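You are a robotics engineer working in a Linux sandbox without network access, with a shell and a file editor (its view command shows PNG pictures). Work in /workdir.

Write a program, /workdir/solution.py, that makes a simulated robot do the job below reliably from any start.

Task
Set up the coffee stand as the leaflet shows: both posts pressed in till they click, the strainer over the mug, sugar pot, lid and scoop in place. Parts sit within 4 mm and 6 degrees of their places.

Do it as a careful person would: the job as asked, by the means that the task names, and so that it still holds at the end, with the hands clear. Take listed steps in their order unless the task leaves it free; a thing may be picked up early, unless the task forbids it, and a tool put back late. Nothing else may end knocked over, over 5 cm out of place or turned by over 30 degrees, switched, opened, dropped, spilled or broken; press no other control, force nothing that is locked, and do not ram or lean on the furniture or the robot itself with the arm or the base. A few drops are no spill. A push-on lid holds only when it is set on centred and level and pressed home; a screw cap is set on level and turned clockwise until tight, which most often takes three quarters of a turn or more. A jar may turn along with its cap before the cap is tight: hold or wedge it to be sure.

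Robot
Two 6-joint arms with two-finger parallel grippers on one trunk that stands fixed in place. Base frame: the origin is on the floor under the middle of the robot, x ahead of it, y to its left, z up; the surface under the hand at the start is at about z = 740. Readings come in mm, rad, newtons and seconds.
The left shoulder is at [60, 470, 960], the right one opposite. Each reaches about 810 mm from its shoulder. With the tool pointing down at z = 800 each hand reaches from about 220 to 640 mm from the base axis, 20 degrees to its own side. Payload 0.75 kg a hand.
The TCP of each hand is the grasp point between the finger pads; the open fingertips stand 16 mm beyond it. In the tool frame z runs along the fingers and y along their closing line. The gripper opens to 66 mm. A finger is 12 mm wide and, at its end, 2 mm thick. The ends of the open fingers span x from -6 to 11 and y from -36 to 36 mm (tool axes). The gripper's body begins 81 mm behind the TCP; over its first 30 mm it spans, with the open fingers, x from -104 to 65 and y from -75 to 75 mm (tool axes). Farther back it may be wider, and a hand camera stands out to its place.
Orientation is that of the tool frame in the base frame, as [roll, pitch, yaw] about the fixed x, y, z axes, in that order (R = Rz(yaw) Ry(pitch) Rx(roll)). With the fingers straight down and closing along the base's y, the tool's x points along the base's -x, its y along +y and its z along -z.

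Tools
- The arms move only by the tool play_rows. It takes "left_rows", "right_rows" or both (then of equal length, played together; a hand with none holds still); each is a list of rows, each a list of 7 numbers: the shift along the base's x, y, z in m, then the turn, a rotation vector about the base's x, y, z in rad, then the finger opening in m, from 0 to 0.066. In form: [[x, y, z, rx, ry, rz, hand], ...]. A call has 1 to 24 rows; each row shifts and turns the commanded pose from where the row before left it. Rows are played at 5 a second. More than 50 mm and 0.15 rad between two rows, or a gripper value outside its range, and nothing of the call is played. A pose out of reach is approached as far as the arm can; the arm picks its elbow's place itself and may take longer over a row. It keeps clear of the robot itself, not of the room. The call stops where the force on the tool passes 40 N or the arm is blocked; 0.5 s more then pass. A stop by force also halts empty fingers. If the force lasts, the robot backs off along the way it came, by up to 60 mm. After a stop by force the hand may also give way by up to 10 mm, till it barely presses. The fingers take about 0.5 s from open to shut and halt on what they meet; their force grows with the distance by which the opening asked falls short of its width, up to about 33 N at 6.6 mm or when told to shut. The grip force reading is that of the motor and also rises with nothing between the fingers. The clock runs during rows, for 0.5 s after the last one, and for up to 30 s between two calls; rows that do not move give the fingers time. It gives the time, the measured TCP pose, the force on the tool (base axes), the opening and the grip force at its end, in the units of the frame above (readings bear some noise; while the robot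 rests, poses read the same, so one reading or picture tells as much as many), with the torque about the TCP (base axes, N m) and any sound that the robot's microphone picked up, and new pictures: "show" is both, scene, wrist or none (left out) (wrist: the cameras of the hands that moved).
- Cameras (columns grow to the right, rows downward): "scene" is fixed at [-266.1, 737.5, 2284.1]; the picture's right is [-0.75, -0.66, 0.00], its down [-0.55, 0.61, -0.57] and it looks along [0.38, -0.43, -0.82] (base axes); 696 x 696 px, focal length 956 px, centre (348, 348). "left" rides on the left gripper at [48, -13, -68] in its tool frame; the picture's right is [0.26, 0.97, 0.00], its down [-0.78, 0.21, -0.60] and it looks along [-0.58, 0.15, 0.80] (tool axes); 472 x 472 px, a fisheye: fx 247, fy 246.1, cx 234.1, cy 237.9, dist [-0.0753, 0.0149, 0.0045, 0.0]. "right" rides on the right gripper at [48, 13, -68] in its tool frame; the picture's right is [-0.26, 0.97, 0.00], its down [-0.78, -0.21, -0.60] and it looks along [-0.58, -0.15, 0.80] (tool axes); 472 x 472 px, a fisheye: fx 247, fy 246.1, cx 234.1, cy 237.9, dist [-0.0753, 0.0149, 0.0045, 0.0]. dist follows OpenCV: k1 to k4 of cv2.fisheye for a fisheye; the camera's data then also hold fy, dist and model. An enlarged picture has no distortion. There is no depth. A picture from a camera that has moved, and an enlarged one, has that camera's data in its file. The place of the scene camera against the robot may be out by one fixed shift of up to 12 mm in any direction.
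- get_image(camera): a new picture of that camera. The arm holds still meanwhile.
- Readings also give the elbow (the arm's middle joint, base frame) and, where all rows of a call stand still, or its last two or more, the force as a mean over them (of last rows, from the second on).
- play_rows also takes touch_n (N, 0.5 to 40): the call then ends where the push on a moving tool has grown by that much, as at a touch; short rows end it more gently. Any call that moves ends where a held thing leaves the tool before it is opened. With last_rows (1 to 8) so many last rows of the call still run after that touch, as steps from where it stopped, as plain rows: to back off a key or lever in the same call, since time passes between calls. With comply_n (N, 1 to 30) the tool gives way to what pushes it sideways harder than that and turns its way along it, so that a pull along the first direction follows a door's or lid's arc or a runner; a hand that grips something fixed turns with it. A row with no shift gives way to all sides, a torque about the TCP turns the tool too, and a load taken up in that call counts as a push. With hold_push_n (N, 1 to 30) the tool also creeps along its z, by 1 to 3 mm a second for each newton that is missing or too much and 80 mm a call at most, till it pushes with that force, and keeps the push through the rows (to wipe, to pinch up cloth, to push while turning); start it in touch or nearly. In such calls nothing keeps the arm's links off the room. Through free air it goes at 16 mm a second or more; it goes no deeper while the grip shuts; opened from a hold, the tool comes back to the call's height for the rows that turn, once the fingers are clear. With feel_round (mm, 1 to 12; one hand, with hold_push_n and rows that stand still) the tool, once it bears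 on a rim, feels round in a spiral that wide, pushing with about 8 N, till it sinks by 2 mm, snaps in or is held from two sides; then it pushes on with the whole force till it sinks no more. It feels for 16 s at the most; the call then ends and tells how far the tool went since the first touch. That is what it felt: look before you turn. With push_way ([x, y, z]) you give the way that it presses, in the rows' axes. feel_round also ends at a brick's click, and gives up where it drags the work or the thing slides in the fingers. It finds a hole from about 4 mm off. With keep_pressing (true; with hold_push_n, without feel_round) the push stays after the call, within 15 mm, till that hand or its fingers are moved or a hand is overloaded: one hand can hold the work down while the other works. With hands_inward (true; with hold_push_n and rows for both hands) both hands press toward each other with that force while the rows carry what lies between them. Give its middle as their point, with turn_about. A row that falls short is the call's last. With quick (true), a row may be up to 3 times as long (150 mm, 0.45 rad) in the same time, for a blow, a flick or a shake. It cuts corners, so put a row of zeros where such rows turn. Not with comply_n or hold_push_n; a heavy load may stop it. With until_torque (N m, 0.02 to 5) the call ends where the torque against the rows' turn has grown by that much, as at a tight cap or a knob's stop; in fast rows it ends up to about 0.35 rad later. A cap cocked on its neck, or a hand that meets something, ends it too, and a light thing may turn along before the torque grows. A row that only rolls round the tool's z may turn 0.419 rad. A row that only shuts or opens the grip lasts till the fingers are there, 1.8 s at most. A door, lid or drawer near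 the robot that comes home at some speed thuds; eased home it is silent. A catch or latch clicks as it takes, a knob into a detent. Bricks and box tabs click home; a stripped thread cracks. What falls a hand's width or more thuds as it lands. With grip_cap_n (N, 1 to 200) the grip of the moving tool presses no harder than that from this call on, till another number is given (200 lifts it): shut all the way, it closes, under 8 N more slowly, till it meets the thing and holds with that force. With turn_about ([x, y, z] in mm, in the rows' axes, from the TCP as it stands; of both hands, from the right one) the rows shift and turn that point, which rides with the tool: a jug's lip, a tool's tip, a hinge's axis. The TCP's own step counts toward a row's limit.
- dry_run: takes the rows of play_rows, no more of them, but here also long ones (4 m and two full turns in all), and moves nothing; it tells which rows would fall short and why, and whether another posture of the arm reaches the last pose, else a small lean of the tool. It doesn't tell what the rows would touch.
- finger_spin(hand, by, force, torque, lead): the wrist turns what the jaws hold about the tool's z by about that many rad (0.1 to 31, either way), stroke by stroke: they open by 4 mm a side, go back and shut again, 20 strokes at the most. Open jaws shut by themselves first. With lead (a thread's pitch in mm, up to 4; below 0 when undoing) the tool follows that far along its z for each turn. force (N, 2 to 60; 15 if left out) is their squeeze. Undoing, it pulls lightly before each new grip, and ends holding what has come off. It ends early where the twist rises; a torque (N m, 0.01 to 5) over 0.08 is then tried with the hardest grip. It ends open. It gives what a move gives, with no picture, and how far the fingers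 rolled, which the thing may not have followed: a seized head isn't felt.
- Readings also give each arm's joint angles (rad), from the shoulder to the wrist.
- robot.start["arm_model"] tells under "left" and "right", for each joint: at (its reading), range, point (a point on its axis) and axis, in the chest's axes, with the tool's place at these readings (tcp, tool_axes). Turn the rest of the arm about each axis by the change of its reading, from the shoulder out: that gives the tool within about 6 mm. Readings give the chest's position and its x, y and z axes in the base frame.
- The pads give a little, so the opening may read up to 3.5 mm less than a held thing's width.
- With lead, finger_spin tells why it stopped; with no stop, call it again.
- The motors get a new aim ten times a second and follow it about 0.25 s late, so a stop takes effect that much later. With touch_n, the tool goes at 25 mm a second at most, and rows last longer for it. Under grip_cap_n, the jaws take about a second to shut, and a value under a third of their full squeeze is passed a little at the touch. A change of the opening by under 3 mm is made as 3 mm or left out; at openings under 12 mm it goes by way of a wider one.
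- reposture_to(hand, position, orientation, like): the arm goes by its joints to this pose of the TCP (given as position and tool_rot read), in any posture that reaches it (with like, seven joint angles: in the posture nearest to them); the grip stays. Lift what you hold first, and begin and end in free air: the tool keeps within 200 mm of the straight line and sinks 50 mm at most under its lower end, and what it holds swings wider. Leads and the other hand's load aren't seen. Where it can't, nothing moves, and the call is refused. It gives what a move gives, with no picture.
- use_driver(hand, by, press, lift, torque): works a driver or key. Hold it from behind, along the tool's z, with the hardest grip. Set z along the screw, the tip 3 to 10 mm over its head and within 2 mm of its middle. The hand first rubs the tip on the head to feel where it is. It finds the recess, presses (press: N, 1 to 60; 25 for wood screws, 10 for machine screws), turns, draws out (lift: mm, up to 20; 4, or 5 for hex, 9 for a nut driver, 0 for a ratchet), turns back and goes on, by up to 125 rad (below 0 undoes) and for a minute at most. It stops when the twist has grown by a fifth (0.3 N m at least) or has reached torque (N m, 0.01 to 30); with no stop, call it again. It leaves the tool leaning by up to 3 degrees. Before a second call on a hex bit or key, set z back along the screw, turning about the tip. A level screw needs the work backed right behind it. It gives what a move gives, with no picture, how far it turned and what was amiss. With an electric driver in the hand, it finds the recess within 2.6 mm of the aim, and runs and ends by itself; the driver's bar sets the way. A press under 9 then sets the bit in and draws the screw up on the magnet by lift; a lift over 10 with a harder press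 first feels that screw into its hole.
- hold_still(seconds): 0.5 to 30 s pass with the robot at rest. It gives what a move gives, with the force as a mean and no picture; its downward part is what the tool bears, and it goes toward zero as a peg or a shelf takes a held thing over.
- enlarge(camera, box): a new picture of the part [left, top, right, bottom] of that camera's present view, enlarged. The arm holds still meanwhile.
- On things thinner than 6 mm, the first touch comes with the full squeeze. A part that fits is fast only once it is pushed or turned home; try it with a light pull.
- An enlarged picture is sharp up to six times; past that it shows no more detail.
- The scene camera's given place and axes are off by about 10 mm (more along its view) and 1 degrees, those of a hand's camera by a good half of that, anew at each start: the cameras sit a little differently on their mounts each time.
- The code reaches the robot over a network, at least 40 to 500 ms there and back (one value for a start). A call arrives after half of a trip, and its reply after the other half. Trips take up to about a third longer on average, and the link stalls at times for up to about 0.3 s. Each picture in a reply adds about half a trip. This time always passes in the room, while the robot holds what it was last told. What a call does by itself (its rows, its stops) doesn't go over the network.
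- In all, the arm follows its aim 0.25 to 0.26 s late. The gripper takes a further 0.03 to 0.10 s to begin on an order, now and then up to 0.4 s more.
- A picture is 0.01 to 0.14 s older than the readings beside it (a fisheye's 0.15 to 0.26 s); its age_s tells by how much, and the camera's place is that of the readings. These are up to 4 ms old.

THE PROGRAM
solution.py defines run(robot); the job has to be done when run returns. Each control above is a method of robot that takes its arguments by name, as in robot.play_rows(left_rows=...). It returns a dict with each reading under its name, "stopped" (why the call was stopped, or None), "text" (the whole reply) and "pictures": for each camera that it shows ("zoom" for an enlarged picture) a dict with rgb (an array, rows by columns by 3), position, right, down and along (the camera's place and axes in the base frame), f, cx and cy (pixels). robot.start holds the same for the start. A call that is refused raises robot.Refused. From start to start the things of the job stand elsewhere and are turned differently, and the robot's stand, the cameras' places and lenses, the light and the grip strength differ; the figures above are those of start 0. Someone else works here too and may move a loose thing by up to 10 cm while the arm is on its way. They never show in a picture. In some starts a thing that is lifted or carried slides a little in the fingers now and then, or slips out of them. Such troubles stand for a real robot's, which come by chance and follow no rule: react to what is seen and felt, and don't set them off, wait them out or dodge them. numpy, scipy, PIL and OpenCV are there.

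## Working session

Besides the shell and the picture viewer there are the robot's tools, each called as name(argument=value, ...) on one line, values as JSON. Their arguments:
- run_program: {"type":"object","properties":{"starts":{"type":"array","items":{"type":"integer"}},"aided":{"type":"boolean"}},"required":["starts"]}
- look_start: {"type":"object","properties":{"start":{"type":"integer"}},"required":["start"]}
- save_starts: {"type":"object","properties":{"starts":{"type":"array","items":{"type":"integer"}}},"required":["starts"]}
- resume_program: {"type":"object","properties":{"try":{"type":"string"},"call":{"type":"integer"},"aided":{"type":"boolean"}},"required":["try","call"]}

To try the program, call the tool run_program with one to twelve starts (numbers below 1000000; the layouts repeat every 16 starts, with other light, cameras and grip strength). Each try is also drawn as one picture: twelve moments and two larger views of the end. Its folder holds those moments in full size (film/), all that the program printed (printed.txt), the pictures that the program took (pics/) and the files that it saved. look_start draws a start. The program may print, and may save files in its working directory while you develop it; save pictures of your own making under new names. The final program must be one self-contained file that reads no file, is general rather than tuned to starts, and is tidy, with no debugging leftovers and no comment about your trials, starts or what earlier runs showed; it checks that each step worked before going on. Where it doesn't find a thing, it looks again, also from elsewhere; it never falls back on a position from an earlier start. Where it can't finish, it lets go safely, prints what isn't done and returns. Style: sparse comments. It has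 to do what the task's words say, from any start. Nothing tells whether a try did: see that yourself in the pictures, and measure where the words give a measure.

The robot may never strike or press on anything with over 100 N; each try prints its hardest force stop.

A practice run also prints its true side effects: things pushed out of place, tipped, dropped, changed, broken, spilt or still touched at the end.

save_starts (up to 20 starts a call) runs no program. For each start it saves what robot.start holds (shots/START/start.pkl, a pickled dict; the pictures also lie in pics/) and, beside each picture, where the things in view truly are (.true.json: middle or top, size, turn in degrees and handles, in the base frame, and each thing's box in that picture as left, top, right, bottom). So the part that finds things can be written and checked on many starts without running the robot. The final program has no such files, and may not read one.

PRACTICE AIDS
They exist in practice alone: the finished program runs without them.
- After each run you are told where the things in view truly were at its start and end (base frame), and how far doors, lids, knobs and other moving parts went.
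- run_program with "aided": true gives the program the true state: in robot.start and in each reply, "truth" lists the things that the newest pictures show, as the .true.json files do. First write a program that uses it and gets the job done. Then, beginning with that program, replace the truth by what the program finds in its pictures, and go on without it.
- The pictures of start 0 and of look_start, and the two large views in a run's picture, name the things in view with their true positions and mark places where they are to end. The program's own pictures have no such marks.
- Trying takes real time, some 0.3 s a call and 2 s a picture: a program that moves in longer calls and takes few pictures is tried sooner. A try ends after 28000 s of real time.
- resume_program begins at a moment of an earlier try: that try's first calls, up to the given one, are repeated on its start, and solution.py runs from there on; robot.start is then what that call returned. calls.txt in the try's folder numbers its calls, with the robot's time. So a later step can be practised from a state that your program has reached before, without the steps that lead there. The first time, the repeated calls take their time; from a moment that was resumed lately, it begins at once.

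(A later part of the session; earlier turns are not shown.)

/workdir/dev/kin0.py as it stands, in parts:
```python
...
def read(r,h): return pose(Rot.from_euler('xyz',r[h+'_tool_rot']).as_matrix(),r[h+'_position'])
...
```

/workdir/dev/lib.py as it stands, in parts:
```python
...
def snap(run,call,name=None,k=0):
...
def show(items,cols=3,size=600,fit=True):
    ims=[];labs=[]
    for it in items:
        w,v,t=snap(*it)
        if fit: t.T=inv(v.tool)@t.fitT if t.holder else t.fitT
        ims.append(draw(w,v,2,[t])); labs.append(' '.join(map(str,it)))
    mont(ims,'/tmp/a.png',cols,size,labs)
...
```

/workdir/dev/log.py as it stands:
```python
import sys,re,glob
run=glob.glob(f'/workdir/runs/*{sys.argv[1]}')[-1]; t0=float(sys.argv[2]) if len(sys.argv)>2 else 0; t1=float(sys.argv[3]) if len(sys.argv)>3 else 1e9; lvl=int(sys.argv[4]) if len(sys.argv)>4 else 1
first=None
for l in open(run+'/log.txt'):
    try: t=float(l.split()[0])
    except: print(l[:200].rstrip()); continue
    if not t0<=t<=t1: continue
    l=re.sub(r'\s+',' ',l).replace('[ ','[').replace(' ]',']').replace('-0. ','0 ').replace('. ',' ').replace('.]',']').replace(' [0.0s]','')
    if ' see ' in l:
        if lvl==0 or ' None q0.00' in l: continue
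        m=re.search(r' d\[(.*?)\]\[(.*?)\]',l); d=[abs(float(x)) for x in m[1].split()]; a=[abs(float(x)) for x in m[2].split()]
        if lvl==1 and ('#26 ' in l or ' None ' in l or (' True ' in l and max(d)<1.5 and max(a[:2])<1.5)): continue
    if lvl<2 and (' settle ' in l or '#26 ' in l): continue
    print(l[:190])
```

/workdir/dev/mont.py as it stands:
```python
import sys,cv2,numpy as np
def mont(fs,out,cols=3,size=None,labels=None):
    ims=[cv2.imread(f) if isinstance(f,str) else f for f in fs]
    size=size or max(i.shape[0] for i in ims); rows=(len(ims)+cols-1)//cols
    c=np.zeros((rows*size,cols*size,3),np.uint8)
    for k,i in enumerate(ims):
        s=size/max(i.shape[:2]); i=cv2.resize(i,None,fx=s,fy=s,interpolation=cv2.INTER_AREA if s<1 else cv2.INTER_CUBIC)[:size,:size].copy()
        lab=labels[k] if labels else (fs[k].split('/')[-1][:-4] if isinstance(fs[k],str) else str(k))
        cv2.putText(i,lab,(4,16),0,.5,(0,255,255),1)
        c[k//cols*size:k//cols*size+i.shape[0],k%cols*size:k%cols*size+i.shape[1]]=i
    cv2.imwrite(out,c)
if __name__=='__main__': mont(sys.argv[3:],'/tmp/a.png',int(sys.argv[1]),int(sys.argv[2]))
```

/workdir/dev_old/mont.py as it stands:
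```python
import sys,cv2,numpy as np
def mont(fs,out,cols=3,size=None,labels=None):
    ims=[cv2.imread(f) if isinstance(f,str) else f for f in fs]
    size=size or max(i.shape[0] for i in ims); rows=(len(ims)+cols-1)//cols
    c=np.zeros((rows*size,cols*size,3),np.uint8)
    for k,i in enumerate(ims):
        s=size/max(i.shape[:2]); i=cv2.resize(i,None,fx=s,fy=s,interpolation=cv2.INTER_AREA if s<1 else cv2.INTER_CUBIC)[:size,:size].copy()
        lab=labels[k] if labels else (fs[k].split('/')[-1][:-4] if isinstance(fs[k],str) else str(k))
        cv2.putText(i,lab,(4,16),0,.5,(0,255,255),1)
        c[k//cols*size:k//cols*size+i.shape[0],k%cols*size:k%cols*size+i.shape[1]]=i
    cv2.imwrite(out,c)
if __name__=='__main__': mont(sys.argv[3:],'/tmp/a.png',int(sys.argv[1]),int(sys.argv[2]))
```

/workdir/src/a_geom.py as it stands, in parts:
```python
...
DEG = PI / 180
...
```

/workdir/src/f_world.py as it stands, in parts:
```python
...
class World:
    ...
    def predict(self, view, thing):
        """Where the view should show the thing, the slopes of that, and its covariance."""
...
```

```bash
cd /workdir && python3 dev/log.py 011_start9 0 1600 0 | cut -c1-150 | grep -v "grip \| find .* False" | head -150
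```

```text
 77.8 #32 find mug True 1.63 [1.7s] 
 77.8 #32 the mug lies elsewhere 
 77.8 #32 PLAN mug right cost0.8 w55.5 gc0.4 lean20>20 to base[461 -7.5 757.8] 
 100.9 #43 PLAN mug right cost0.1 w55.5 gc0.0 lean20>20 to base[461.1 -7.4 757.9] 
 134.8 #63 entry 0.6 [-5.3 -7.5 1.4] 
 136.2 #64 down 0.3 [7.1 9.4 -2.5] 
 136.2 #65 seen [0 1.2 1.1 0 0 -0] 
 142.1 #68 ===== mug True 
 142.1 #68 PLAN pot right cost0.5 w49 gc0.0 lean28>28 to base[569.8 -50.7 758.1] [0.2s] 
 166.4 #81 PLAN pot right cost0.4 w49 gc0.0 lean28>28 to base[570.1 -51.1 758.1] 
 199.7 #101 entry 4.0 [-8.6 -8.2 2.9] 
 218.0 #102 felt -0.7 [1.4 -0.1 7.6] ght_contact_force: [-4.5, -10.2, 4.8] | right_mean force: [1.43, -0.09, 7.57] | right_wrist_torque: [0.12, -0.24,
 220.0 #103 down -0.8 [-9.9 -15.4 15.8] 
 220.0 #104 seen [0 1.3 -0.3 0 0 0] 
 225.8 #107 ===== pot True 
 225.8 #107 PLAN lid right cost0.7 w15.8 gc0.0 lean35>35 to pot[568.6 -50.8 798.2] [0.1s] 
 230.5 #111 lost lid 
 235.8 #113 find lid True 1.57 [0.2s] 
 235.8 #113 PLAN lid right cost0.7 w15.8 gc0.0 lean35>35 to pot[568.6 -50.8 798.2] [0.1s] 
 239.8 #117 lost lid 
 245.0 #119 find lid True 1.58 [0.2s] 
 245.0 #119 PLAN lid right cost0.7 w15.8 gc0.0 lean35>35 to pot[568.6 -50.8 798.2] 
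 248.9 #123 lost lid 
 253.9 #125 find lid True 1.58 [0.3s] 
 253.9 #125 PLAN lid right cost0.7 w15.8 gc0.0 lean35>35 to pot[568.6 -50.8 798.2] [0.1s] 
 257.9 #129 lost lid 
 263.0 #131 find lid True 1.58 [0.2s] 
 263.0 #131 PLAN lid right cost0.7 w15.8 gc0.0 lean35>35 to pot[568.6 -50.8 798.2] 
 267.0 #135 lost lid 
 271.9 #137 find lid True 1.54 [0.2s] 
 271.9 #137 PLAN lid right cost0.7 w15.8 gc0.0 lean35>35 to pot[568.6 -50.8 798.2] 
 275.9 #141 lost lid 
 280.9 #143 find lid True 1.57 [0.2s] 
 280.9 #143 PLAN lid right cost0.7 w15.8 gc0.0 lean35>35 to pot[568.6 -50.8 798.2] [0.1s] 
 284.9 #147 lost lid 
 289.8 #149 find lid True 1.59 [0.2s] 
 289.8 #149 PLAN lid right cost0.7 w15.8 gc0.0 lean35>35 to pot[568.6 -50.8 798.2] 
 293.8 #153 lost lid 
 298.7 #155 find lid True 1.56 [0.3s] 
 298.7 #155 PLAN lid right cost0.7 w15.8 gc0.0 lean35>35 to pot[568.6 -50.8 798.2] [0.1s] 
 302.8 #159 lost lid 
 307.7 #161 find lid True 1.56 [0.2s] 
 307.7 #161 PLAN lid right cost0.7 w15.8 gc0.0 lean35>35 to pot[568.6 -50.8 798.2] 
 311.7 #165 lost lid 
 316.7 #167 find lid True 1.56 [0.2s] 
 316.7 #167 PLAN lid right cost0.7 w15.8 gc0.0 lean35>35 to pot[568.6 -50.8 798.2] 
 320.6 #171 lost lid 
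 325.6 #173 find lid True 1.57 [0.2s] 
 325.6 #173 PLAN lid right cost0.7 w15.8 gc0.0 lean35>35 to pot[568.6 -50.8 798.2] [0.1s] 
 329.7 #177 lost lid 
 334.7 #179 find lid True 1.55 [0.2s] 
 334.7 #179 PLAN lid right cost0.7 w15.8 gc0.0 lean35>35 to pot[568.6 -50.8 798.2] 
 338.7 #183 lost lid 
 343.7 #185 find lid True 1.53 [0.2s] 
 343.7 #185 PLAN lid right cost0.7 w15.8 gc0.0 lean35>35 to pot[568.6 -50.8 798.2] [0.1s] 
 347.7 #189 lost lid 
 352.6 #191 find lid True 1.54 [0.2s] 
 352.6 #191 ===== lid False 
 352.6 #191 PLAN scoop left cost6.3 w12 gc0.2 lean20>20 to None[295 -156.9 746] [3.8s] 
 381.1 #204 PLAN scoop left cost5.6 w12 gc0.0 lean19>20 to None[295 -156.9 746] [1.4s] 
 398.7 #211 PLAN scoop right cost2.5 w12 gc0.2 lean35>55 to base[587.2 -1.8 750] [0.1s] 
 410.7 #217 lost scoop 
 431.0 #225 find scoop True 1.79 [0.2s] 
 431.0 #225 PLAN scoop right cost2.3 w12 gc0.2 lean35>55 to base[586.7 -4 750.1] [0.2s] 
 442.3 #231 lost scoop 
 462.0 #239 find scoop True 1.81 [0.4s] 
 462.0 #239 PLAN scoop right cost2.3 w12 gc0.2 lean35>55 to base[586.5 -4.3 750] [0.2s] 
 473.4 #245 lost scoop 
 493.4 #253 find scoop True 1.78 [0.3s] 
 493.4 #253 PLAN scoop right cost2.3 w12 gc0.2 lean35>55 to base[586.5 -4.4 750] [0.2s] 
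 504.6 #259 lost scoop 
 524.2 #267 find scoop True 1.78 [0.4s] 
 524.2 #267 PLAN scoop right cost2.3 w12 gc0.2 lean35>55 to base[586.5 -4.4 750] [0.3s] 
 535.6 #273 lost scoop 
 555.4 #281 find scoop True 1.78 [0.3s] 
 555.4 #281 PLAN scoop right cost2.3 w12 gc0.2 lean35>55 to base[586.5 -4.4 750] [0.3s] 
 566.9 #287 lost scoop 
 586.9 #295 find scoop True 1.76 [0.4s] 
 586.9 #295 PLAN scoop right cost2.3 w12 gc0.2 lean35>55 to base[586.5 -4.4 750] [0.2s] 
 598.2 #301 lost scoop 
 618.3 #309 find scoop True 1.76 [0.3s] 
 618.3 #309 PLAN scoop right cost2.3 w12 gc0.2 lean35>55 to base[586.5 -4.4 750] [0.2s] 
 629.7 #315 lost scoop 
 649.9 #323 find scoop True 1.77 [0.3s] 
 649.9 #323 PLAN scoop right cost2.3 w12 gc0.2 lean35>55 to base[586.5 -4.4 750] [0.1s] 
 661.1 #329 lost scoop 
 680.9 #337 find scoop True 1.76 [0.3s] 
 680.9 #337 PLAN scoop right cost2.3 w12 gc0.2 lean35>55 to base[586.4 -4.4 750] [0.2s] 
 692.2 #343 lost scoop 
 712.2 #351 find scoop True 1.79 [0.4s] 
 712.2 #351 PLAN scoop right cost2.3 w12 gc0.2 lean35>55 to base[586.4 -4.4 750] [0.2s] 
 723.7 #357 lost scoop 
 743.2 #365 find scoop True 1.76 [0.2s] 
 743.2 #365 PLAN scoop right cost2.3 w12 gc0.2 lean35>55 to base[586.4 -4.4 750] [0.1s] 
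 754.4 #371 lost scoop 
 774.0 #379 find scoop True 1.79 [0.3s] 
 774.0 #379 ===== scoop False 
 774.0 #379 PLAN post_a left cost0.8 w17.2 gc0.0 lean35>35 to base[516.9 -21.9 750] [0.2s] 
 799.5 #392 PLAN post_a left cost0.4 w17.2 gc0.0 lean35>35 to base[512.1 -20.2 749.9] 
 827.6 #408 entry 8.8 [-5.8 7.9 0.2] 
 829.8 #409 down 3.2 [1.3 -1.2 6.2] 
 831.8 #410 TEXT heard: snap 
 831.8 #410 press 12 2.0 [3 -2.5 18.2] None False 
 833.8 #411 press 20 1.1 [0 1 23.9] None False 
 835.8 #412 press 28 -7.0 [7.9 -8 23.4] None False 
 837.7 #413 press 35 -27.1 [6.4 -5.7 22.3] None False 
 837.7 #413 orque: [-0.2, -0.24, -0.05] | left_opening: 16.7 | left_gripper_force: 32.7 | left_joint angles: [0.855, 0.881, 0.0, 1.009, -0.016, 0.735,
 839.7 #415 seen [-13.2 13.6 -27.5 0.1 -0.1 2.9] 
 846.2 #418 PLAN post_a right cost0.4 w17.2 gc0.0 lean28>28 to base[510.4 -18.7 750.1] [0.1s] 
 861.0 #424 STOP play_rows stopped in row 5 (right hand): the held thing left the tool; the commanded pose is now the measured one 
 861.0 #424 TEXT heard: thud 
 861.0 #424 the right arm stopped: stopped in row 5 (right hand): the held thing left the tool; the commanded pose is now the measured one 
 861.0 #424 PLAN post_a right cost0.4 w17.2 gc0.0 lean27>28 to base[507.5 -21.4 750] [0.1s] 
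 863.7 #428 find post_a True 1.03 [0.8s] 
 863.7 #428 the post_a lies elsewhere 
 863.7 #428 PLAN post_a none [0.1s] 
 863.7 #428 ===== post_a False 
 863.7 #428 PLAN post_b left cost0.0 w17.2 gc0.0 lean10>10 to base[396.2 12.7 750] [0.1s] 
 898.1 #445 PLAN post_b left cost0.0 w17.2 gc0.0 lean10>10 to base[396 13 750.1] [0.1s] 
 928.1 #463 entry 8.4 [-4.5 6.1 0.3] 
 930.3 #464 down 2.3 [6.1 -7.9 1.5] 
 932.3 #465 TEXT heard: snap 
 932.3 #465 press 12 1.2 [1.2 -2.8 14.4] None False 
 934.3 #466 press 20 -0.9 [6.7 -9.4 22] None False 
 936.3 #467 press 28 -6.7 [5.8 -8.4 22] None False 
 938.3 #468 press 35 -19.4 [4.7 -5.7 21.4] None False 
 938.3 #468 torque: [-0.29, -0.31, 0.01] | left_opening: 16.7 | left_gripper_force: 33.4 | left_joint angles: [0.944, 0.75, 0.0, 1.143, 0.024, 1.138, 
 940.3 #470 seen [-6.1 11.5 -20 0 0 1.4] 
 946.6 #473 PLAN post_b left cost0.0 w17.2 gc0.0 lean8>10 to base[395.1 13.7 749.6] [0.1s] 
 950.0 #477 lost post_b 
1021.6 #507 find post_b True 1.35 [0.6s] 
1021.6 #507 PLAN post_b left cost4.5 w17.2 gc0.8 lean10>90 to base[393.7 13.7 749.7] [0.4s] 
1031.0 #512 lost post_b 
1041.4 #515 find post_b True 1.37 [0.6s] 
1041.4 #515 PLAN post_b left cost4.5 w17.2 gc0.8 lean10>90 to base[393.7 13.7 749.7] [0.4s] 
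1051.0 #520 lost post_b 
1061.7 #523 find post_b True 1.38 [0.5s] 
1061.7 #523 PLAN post_b left cost4.5 w17.2 gc0.8 lean10>90 to base[393.7 13.7 749.7] [0.4s] 
1071.2 #528 lost post_b 
1082.0 #531 find post_b True 1.35 [0.5s] 
1082.0 #531 PLAN post_b left cost4.5 w17.2 gc0.8 lean10>90 to base[393.7 13.7 749.7] [0.3s] 
1091.2 #536 lost post_b 
1101.9 #539 find post_b True 1.37 [0.6s] 
1101.9 #539 PLAN post_b left cost4.5 w17.2 gc0.8 lean10>90 to base[393.7 13.7 749.7] [0.4s] 
1111.5 #544 lost post_b 
1122.2 #547 find post_b True 1.34 [0.6s] 
1122.2 #547 PLAN post_b left cost4.5 w17.2 gc0.8 lean10>90 to base[393.7 13.7 749.7] [0.4s] 
1131.5 #552 lost post_b 
1142.5 #555 find post_b True 1.35 [0.6s] 
1142.5 #555 PLAN post_b left cost4.5 w17.2 gc0.8 lean10>90 to base[393.7 13.7 749.7] [0.4s] 
```

```bash
cd /workdir && export OMP_NUM_THREADS=1 OPENBLAS_NUM_THREADS=1 && python3 dev/log.py 011_start9 226 241 2 | head -20;  python3 dev/log.py 011_start9 398 443 2 | head -30; python3 dev/log.py 011_start9 1230 1600 0 | cut -c1-150 | grep -v " find .* False" | head -50; cat > /tmp/t.py <<'E'
exec(open('/workdir/dev/lib.py').read())
show([('011_start9',110,'lid'),('011_start9',216,'scoop'),('011_start9',30,'mug')],3,600)
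im=np.vstack([cv2.imread('/tmp/a.png'),cv2.resize(np.hstack([cv2.imread('/tmp/lid.png'),cv2.imread('/tmp/post.png')]),(1800,600),interpolation=cv2.INTER_AREA)]); cv2.imwrite('/tmp/a.png',im)
E
python3 /tmp/t.py
```

```text
 230.5 #110 see lid p110 False q0.01 c258 d[0 0 -0.3][0 0 0] err[8.7 1.8 0] true[276.0, -313.0, 753.0] yaw18/-6 tilt0/0 
 230.5 #111 find lid False 1.74 [0.3s] 
 230.5 #111 lost lid 
 235.8 #113 see lid p113 True q0.98 c49 d[-0.1 -0.1 0.8][-0.3 0 -0] err[10.7 2 -0] true[276.0, -313.0, 753.0] yaw18/-0 tilt0/0 
 235.8 #113 find lid True 1.57 [0.2s] 
 235.8 #113 PLAN lid right cost0.7 w15.8 gc0.0 lean35>35 to pot[568.6 -50.8 798.2] [0.1s] 
 239.8 #116 see lid p116 False q0.01 c265 d[0 0 0][0 0 0] err[10.7 2 0] true[276.0, -313.0, 753.0] yaw18/-0 tilt0/0 
 239.8 #117 find lid False 1.57 [0.2s] 
 239.8 #117 lost lid 
 398.7 #211 see scoop p211 True q0.98 c162 d[-3.5 2.1 0.1][0.2 -0.1 -0.9] err[9.5 -1.9 0.2] true[284.0, -103.0, 746.0] yaw-2/-1 tilt90/90 
 398.7 #211 PLAN scoop right cost2.5 w12 gc0.2 lean35>55 to base[587.2 -1.8 750] [0.1s] 
 410.7 #215 see base p215 True q0.72 c49 d[-14 2.9 -6][0.1 1.4 -1.4] err[24.3 2.3 -0] true[471.0, -18.0, 752.0] yaw-18/-15 tilt0/0 
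 410.7 #215 see lid p215 True q0.91 c43 d[2.6 2.9 -2.8][-0.1 -0.3 5.5] err[20.7 -9 -0.5] true[276.0, -313.0, 753.0] yaw18/5 tilt0/0 
 410.7 #216 see scoop p216 False q0.07 c129 d[0 0 -0.1][-0.1 0.1 0] err[9.4 -2 0] true[284.0, -103.0, 746.0] yaw-2/-1 tilt90/90 
 410.7 #217 find scoop False 1.63 [0.6s] 
 410.7 #217 lost scoop 
 416.9 #219 find scoop False 1.63 [0.5s] 
 421.1 #221 find scoop False 1.63 [0.3s] 
 431.0 #225 see scoop p225 True q0.99 c42 d[-0.1 0.3 0.9][-0.2 0.1 -0] err[9.9 -0.4 -0] true[284.0, -103.0, 746.0] yaw-2/-1 tilt90/90 
 431.0 #225 find scoop True 1.79 [0.2s] 
 431.0 #225 PLAN scoop right cost2.3 w12 gc0.2 lean35>55 to base[586.7 -4 750.1] [0.2s] 
 442.3 #229 see base p229 True q0.87 c36 d[-0.6 1.1 0.5][0.2 -0.1 -0.2] err[24 2.3 0] true[471.0, -18.0, 752.0] yaw-18/-16 tilt0/0 
 442.3 #229 see lid p229 True q0.87 c44 d[0.9 -0.1 1.4][-0.2 -0.1 0.2] err[21.3 -8.7 0.1] true[276.0, -313.0, 753.0] yaw18/5 tilt0/0 
 442.3 #230 see scoop p230 False q0.02 c134 d[0 0 0][0 0 -0] err[9.9 -0.4 0] true[284.0, -103.0, 746.0] yaw-2/-1 tilt90/90 
 442.3 #231 find scoop False 1.79 [0.6s] 
 442.3 #231 lost scoop 
1233.2 #592 find post_b True 1.01 [1.3s] 
1233.2 #592 the post_b lies elsewhere 
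1233.2 #592 ===== post_b False 
1233.2 #592 PLAN yoke left cost0.2 w32 gc0.1 lean1>0 to base[474.3 323.4 740.7] [0.6s] 
1259.3 #602 grip 0 -> 31.3 f[0.8 -1 10.5] 
1261.8 #604 PLAN yoke left cost0.0 w32 gc0.0 lean0>0 to base[473.7 323.6 740.7] 
1286.5 #617 entry 10.5 [-5.5 1.4 2.6] 
1288.9 #618 down 0.6 [1.4 0 14.1] 
1288.9 #619 seen [1.6 -0.9 4 0 0.1 3.1] 
1291.4 #620 grip 48.0 -> 48.3 f[0.4 -0.2 3.6] 
1294.2 #622 PLAN yoke left cost0.1 w32 gc0.1 lean4>0 to base[473.5 323.7 740.7] 
1315.2 #632 grip 0 -> 31.3 f[-2.2 0.6 1.8] 
1317.9 #634 PLAN yoke left cost0.0 w32 gc0.0 lean5>1 to base[473.4 323.7 740.7] 
1344.8 #652 entry 10.5 [-5.8 1.4 2.5] 
1347.2 #653 down 0.5 [-1 0.8 6.7] 
1347.2 #654 seen [4.1 -1.6 4.7 0.1 -0.1 -3.1] 
1349.7 #655 grip 48.0 -> 47.3 f[-5.9 0.2 13.1] 
1352.5 #657 PLAN yoke left cost0.1 w32 gc0.1 lean6>10 to base[473.3 323.7 740.7] [0.1s] 
1369.7 #667 grip 0 -> 31.3 f[1.5 -0.7 4.4] 
1372.3 #669 PLAN yoke left cost0.0 w32 gc0.0 lean6>10 to base[473.4 323.8 740.7] 
1399.1 #687 entry 10.0 [-5.4 1.9 2.7] 
1401.5 #688 down 0.5 [-0.1 0 5.3] 
1401.5 #689 seen [2 -2.2 5 0.1 -0.1 -3.1] 
1404.1 #690 grip 48.0 -> 47.9 f[1.7 -0.6 8.3] 
1406.9 #692 PLAN yoke left cost0.1 w32 gc0.1 lean6>10 to base[473.3 323.8 740.7] 
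1423.8 #702 grip 0 -> 31.3 f[1.1 -0.7 6.6] 
1426.4 #704 PLAN yoke left cost0.0 w32 gc0.0 lean6>10 to base[473.3 323.8 740.7] 
1443.8 #716 entry 10.6 [-5.8 1.8 2.5] 
1446.2 #717 down 0.4 [1.1 -1.1 4.8] 
1446.2 #718 seen [2.9 -1.2 5.1 0.1 -0.1 -3.1] 
1448.8 #719 grip 48.0 -> 47.9 f[1.7 -0.6 5.9] 
1451.6 #721 PLAN yoke left cost0.1 w32 gc0.1 lean5>0 to base[473.3 323.8 740.7] 
1468.4 #731 grip 0 -> 31.3 f[-3 1.2 3.1] 
1471.1 #733 PLAN yoke left cost0.0 w32 gc0.0 lean5>0 to base[473.4 323.8 740.7] 
1493.0 #748 entry 9.4 [-5.4 1.2 2.7] 
1495.3 #749 down 0.2 [0.6 0 10.1] 
1495.3 #750 seen [3.8 0.5 4.4 0.1 -0.1 -3.1] 
1498.0 #751 grip 48.0 -> 47.3 f[-4.7 1 13.3] 
1500.8 #753 PLAN yoke left cost0.1 w32 gc0.1 lean5>0 to base[473.4 323.8 740.7] 
1516.1 #762 grip 0 -> 31.3 f[-5 1.5 2.7] 
1518.7 #764 PLAN yoke left cost0.0 w32 gc0.0 lean4>1 to base[473.4 323.8 740.7] 
1533.0 #774 entry 10.1 [-4.8 1.4 3.1] 
1535.4 #775 down 0.3 [1.1 0 6] 
1535.4 #776 seen [3.4 0.1 4.8 0.1 -0.1 -3.1] 
1538.1 #777 grip 48.0 -> 47.3 f[-4.7 -0.6 13] 
1540.9 #779 PLAN yoke left cost0.1 w32 gc0.1 lean5>0 to base[473.4 323.8 740.7] 
1556.3 #788 grip 0 -> 31.3 f[-4.7 1.3 3] 
1559.0 #790 PLAN yoke left cost0.0 w32 gc0.0 lean5>1 to base[473.4 323.8 740.7] 
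1585.8 #808 entry 9.3 [-5.6 1.8 2.7] 
1588.0 #809 down 0.4 [1.3 0 7] Traceback (most recent call last):
  File "/tmp/t.py", line 2, in <module>
    show([('011_start9',110,'lid'),('011_start9',216,'scoop'),('011_start9',30,'mug')],3,600)
    ~~~~^^^^^^^^^^^^^^^^^^^^^^^^^^^^^^^^^^^^^^^^^^^^^^^^^^^^^^^^^^^^^^^^^^^^^^^^^^^^^^^^^^^^^
  File "<string>", line 103, in show
  File "<string>", line 88, in snap
IndexError: list index out of range
```

View /tmp/a.png

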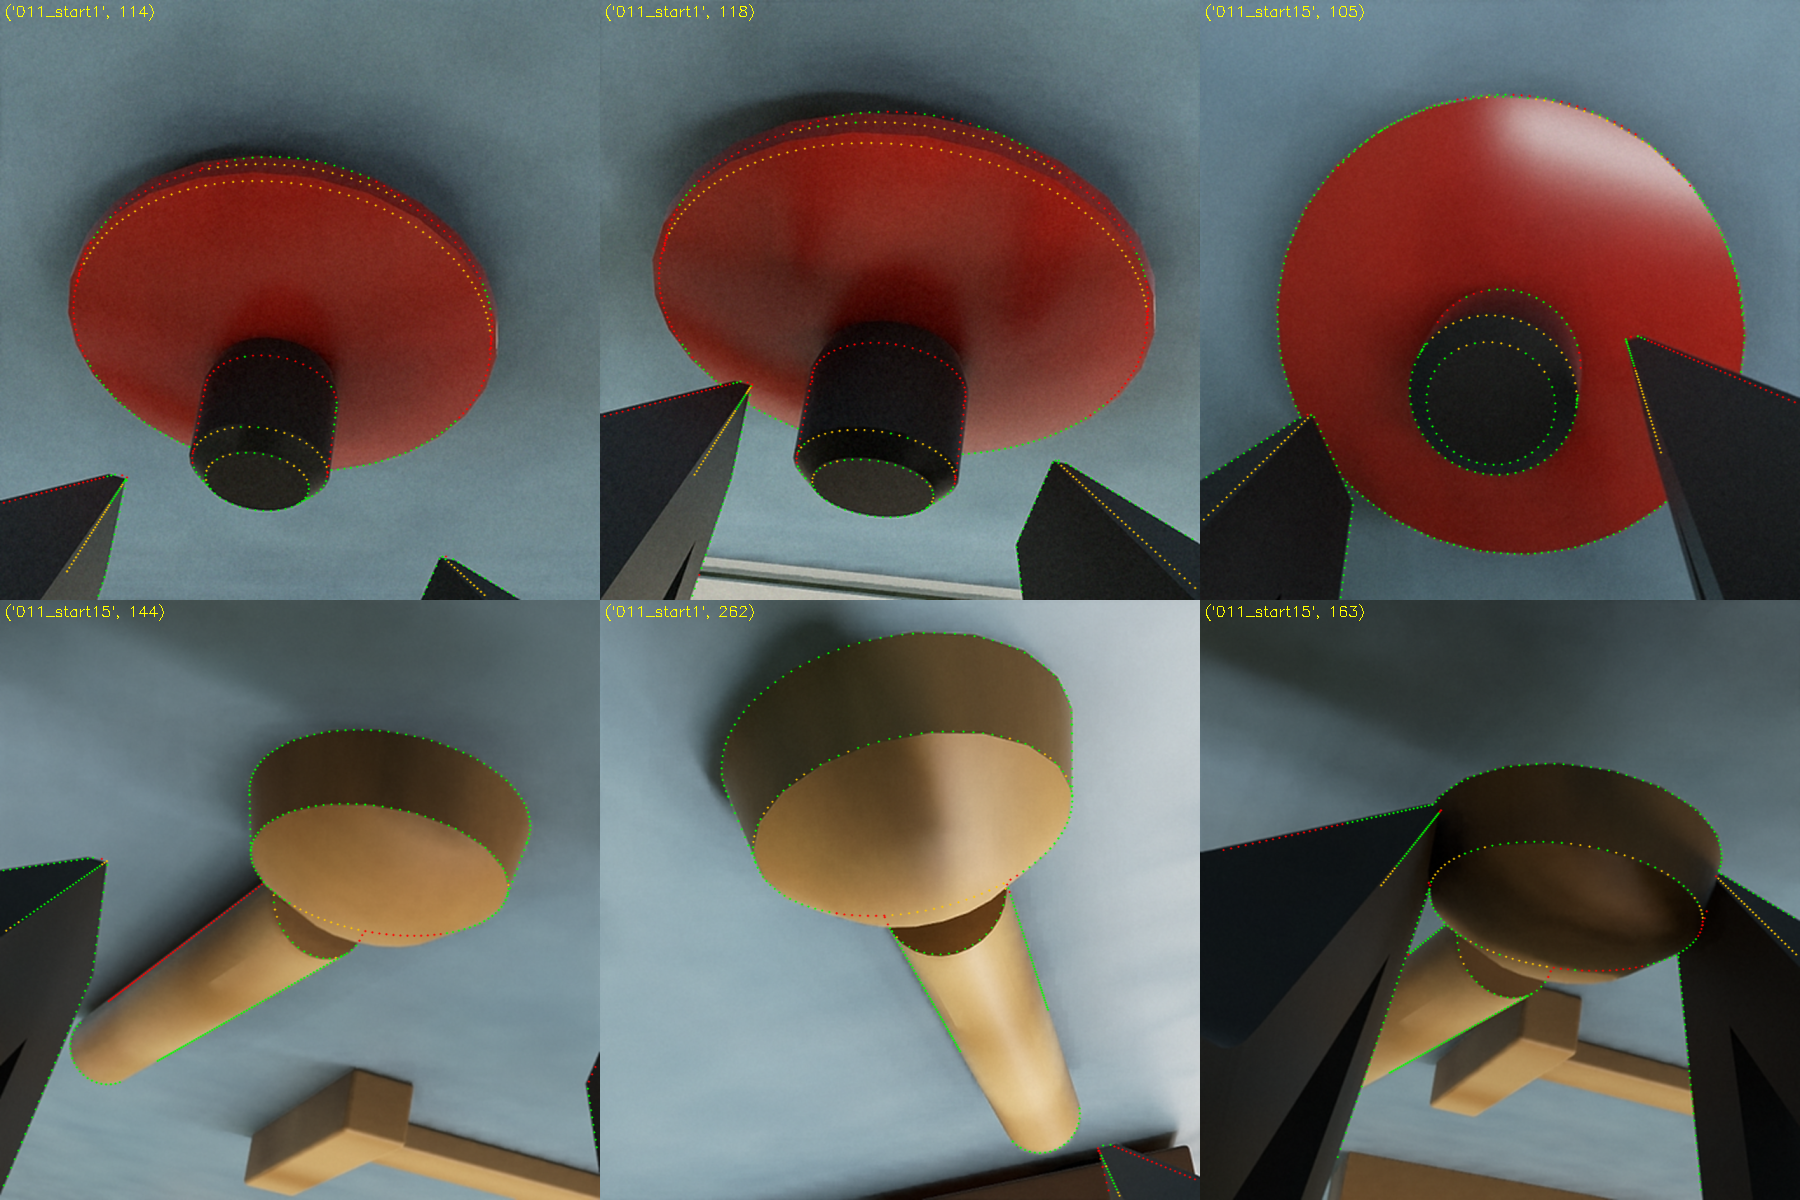

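```bash
cd /workdir && export OMP_NUM_THREADS=1 OPENBLAS_NUM_THREADS=1 && python3 dev/log.py 011_start9 46 200 2 | grep see | head -24; cat > /tmp/t.py <<'E'
exec(open('/workdir/dev/lib.py').read())
show([('011_start9',110,'lid'),('011_start9',216,'scoop'),('011_start9',215,'base')],3,600)
im=np.vstack([cv2.imread('/tmp/a.png'),cv2.resize(np.hstack([cv2.imread('/tmp/lid.png'),cv2.imread('/tmp/post.png')]),(1800,600),interpolation=cv2.INTER_AREA)]); cv2.imwrite('/tmp/a.png',im)
for c in (110,216):
    w,v,t=snap('011_start9',c); print(v.q, v.arm.offsets/DEG, np.sqrt(np.diag(w.P))[12:18]/DEG, np.sqrt(np.diag(w.predict(v,t)[2])))
E
python3 /tmp/t.py
```

```text
 48.2 #26 see base p14 True q0.97 c113 d[-0.3 0.2 0.4][0.1 0.1 -0] err[0.8 -7.8 -0] true[488.0, -18.0, 752.0] yaw-13/-16 tilt0/0 
 48.2 #26 see base p12 True q0.98 c107 d[-2.8 7.6 -1.4][0.6 -0.7 0.2] err[-2.5 -5 -0.1] true[488.0, -18.0, 752.0] yaw-13/-14 tilt0/0 
 48.2 #26 see base p20 None q0.93 c11 d[0 0 0][0 0 0] err[-2.5 -5 0] true[488.0, -18.0, 752.0] yaw-13/-14 tilt0/0 
 48.2 #26 see base p23 True q0.98 c131 d[0.5 -5 -5.5][-1 1.5 -1.6] err[3.3 0.5 0] true[488.0, -18.0, 752.0] yaw-13/-14 tilt0/0 
 48.2 #26 see base p25 True q0.84 c140 d[1.3 -3.9 -1.7][-0.5 0.1 -0] err[7.1 2.8 -0.1] true[488.0, -18.0, 752.0] yaw-13/-13 tilt0/0 
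 48.2 #26 see block p25 True q1.00 c33 d[-0.1 -0.2 0.1][-0.2 0 -0.1] 
 48.2 #26 see block p6 True q0.76 c40 d[-2.7 1.9 -1.4][0.1 -0.1 0.4] err[4.3 4.4 -0.3] true[570.0, 262.0, 751.0] yaw-82/99 tilt0/0 
 48.2 #26 see block p9 True q0.66 c98 d[0 -0.8 0.7][0 -0.1 -0.4] err[4.3 3.9 0.2] true[570.0, 262.0, 751.0] yaw-82/98 tilt0/0 
 48.2 #26 see block p12 True q0.74 c105 d[2.1 -0.3 0.9][0.2 0 -0] err[6.5 2.7 0.2] true[570.0, 262.0, 751.0] yaw-82/98 tilt0/0 
 48.2 #26 see block p14 True q0.90 c43 d[-0.1 -1.4 -1.1][-0.2 0 -0] err[5.3 2.8 -0.4] true[570.0, 262.0, 751.0] yaw-82/99 tilt0/0 
 48.2 #26 see yoke p6 True q0.91 c104 d[0 0 -0.1][-0.1 -0.1 0] err[4.9 0.4 -2] true[336.0, 290.0, 746.0] yaw82/82 tilt0/2 
 48.2 #26 see yoke p9 True q0.76 c20 d[-1.4 2.4 4.9][0.8 1 0.5] err[3.7 2.3 2.5] true[336.0, 290.0, 746.0] yaw82/82 tilt0/1 
 48.2 #26 see yoke p12 True q0.81 c109 d[0.5 0.5 -0.2][0.8 0 -0.1] err[4.3 2.2 2.2] true[336.0, 290.0, 746.0] yaw82/82 tilt0/0 
 48.2 #26 see yoke p14 True q0.91 c105 d[0.5 -0.2 -0.5][0.2 -0.2 -0] err[4.3 1.8 1.5] true[336.0, 290.0, 746.0] yaw82/82 tilt0/1 
 48.2 #26 see strainer p20 True q0.97 c80 d[0.5 0.4 -1.2][0.2 0 0.1] err[7.6 1.7 0.1] true[576.0, -278.0, 796.0] yaw19/19 tilt0/0 
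 48.2 #26 see strainer p17 True q0.97 c53 d[-0.8 2 0][0.1 0.1 -0.2] err[7.6 3.4 0] true[576.0, -278.0, 796.0] yaw19/19 tilt0/0 
 48.2 #26 see strainer p23 True q0.99 c77 d[1.4 -1.9 1.7][0 0.1 0.1] err[9.6 3.5 0.3] true[576.0, -278.0, 796.0] yaw19/19 tilt0/0 
 48.2 #26 see pot p17 True q0.95 c34 d[-14.1 1.4 13.7][-0.2 0.8 2.7] err[10.6 3.2 -0.1] true[625.0, -423.0, 763.0] yaw-148/2 tilt0/0 
 48.2 #26 see pot p20 True q0.97 c33 d[0.4 -0.7 -0.1][0 0 -6] err[11 2.6 -0] true[625.0, -423.0, 763.0] yaw-148/-4 tilt0/0 
 48.2 #26 see pot p23 None q1.00 c6 d[0 0 0][0 0 0] err[11 2.6 0] true[625.0, -423.0, 763.0] yaw-148/-4 tilt0/0 
 48.2 #26 see pot p25 True q0.97 c14 d[0.3 0.2 0][0 0 0.3] err[11.1 2.8 -0] true[625.0, -423.0, 763.0] yaw-148/-4 tilt0/0 
 48.2 #26 see lid p25 True q0.98 c41 d[-0.6 2.1 4.1][0 -0.2 0] err[8.4 1.8 -0] true[276.0, -313.0, 753.0] yaw18/0 tilt0/0 
 48.2 #26 see lid p17 True q0.98 c49 d[0.2 -0.7 -0.3][0 0 0] err[8.3 1.2 -0] true[276.0, -313.0, 753.0] yaw18/0 tilt0/0 
 48.2 #26 see mug p23 True q0.58 c107 d[0 -0.3 -0.7][0.2 0.1 0] err[-2.8 -11.6 0] true[421.0, -295.0, 768.0] yaw114/-13 tilt0/0 
[0.64 0.43 1.82 0.04 1.56 0.07] [ 0.29  0.36 -0.57 -0.51 -2.19 -2.33] [0.12 0.17 0.29 0.18 0.21 0.29] [1.31 1.39 1.94 0.01 0.01 0.12]
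[ 1.12  0.87  0.82 -0.25  1.99 -0.44] [-0.39  0.22 -1.01 -2.01 -1.79 -2.81] [0.22 0.26 0.38 0.28 0.26 0.42] [1.77 1.38 1.78 0.01 0.01 0.01]
```

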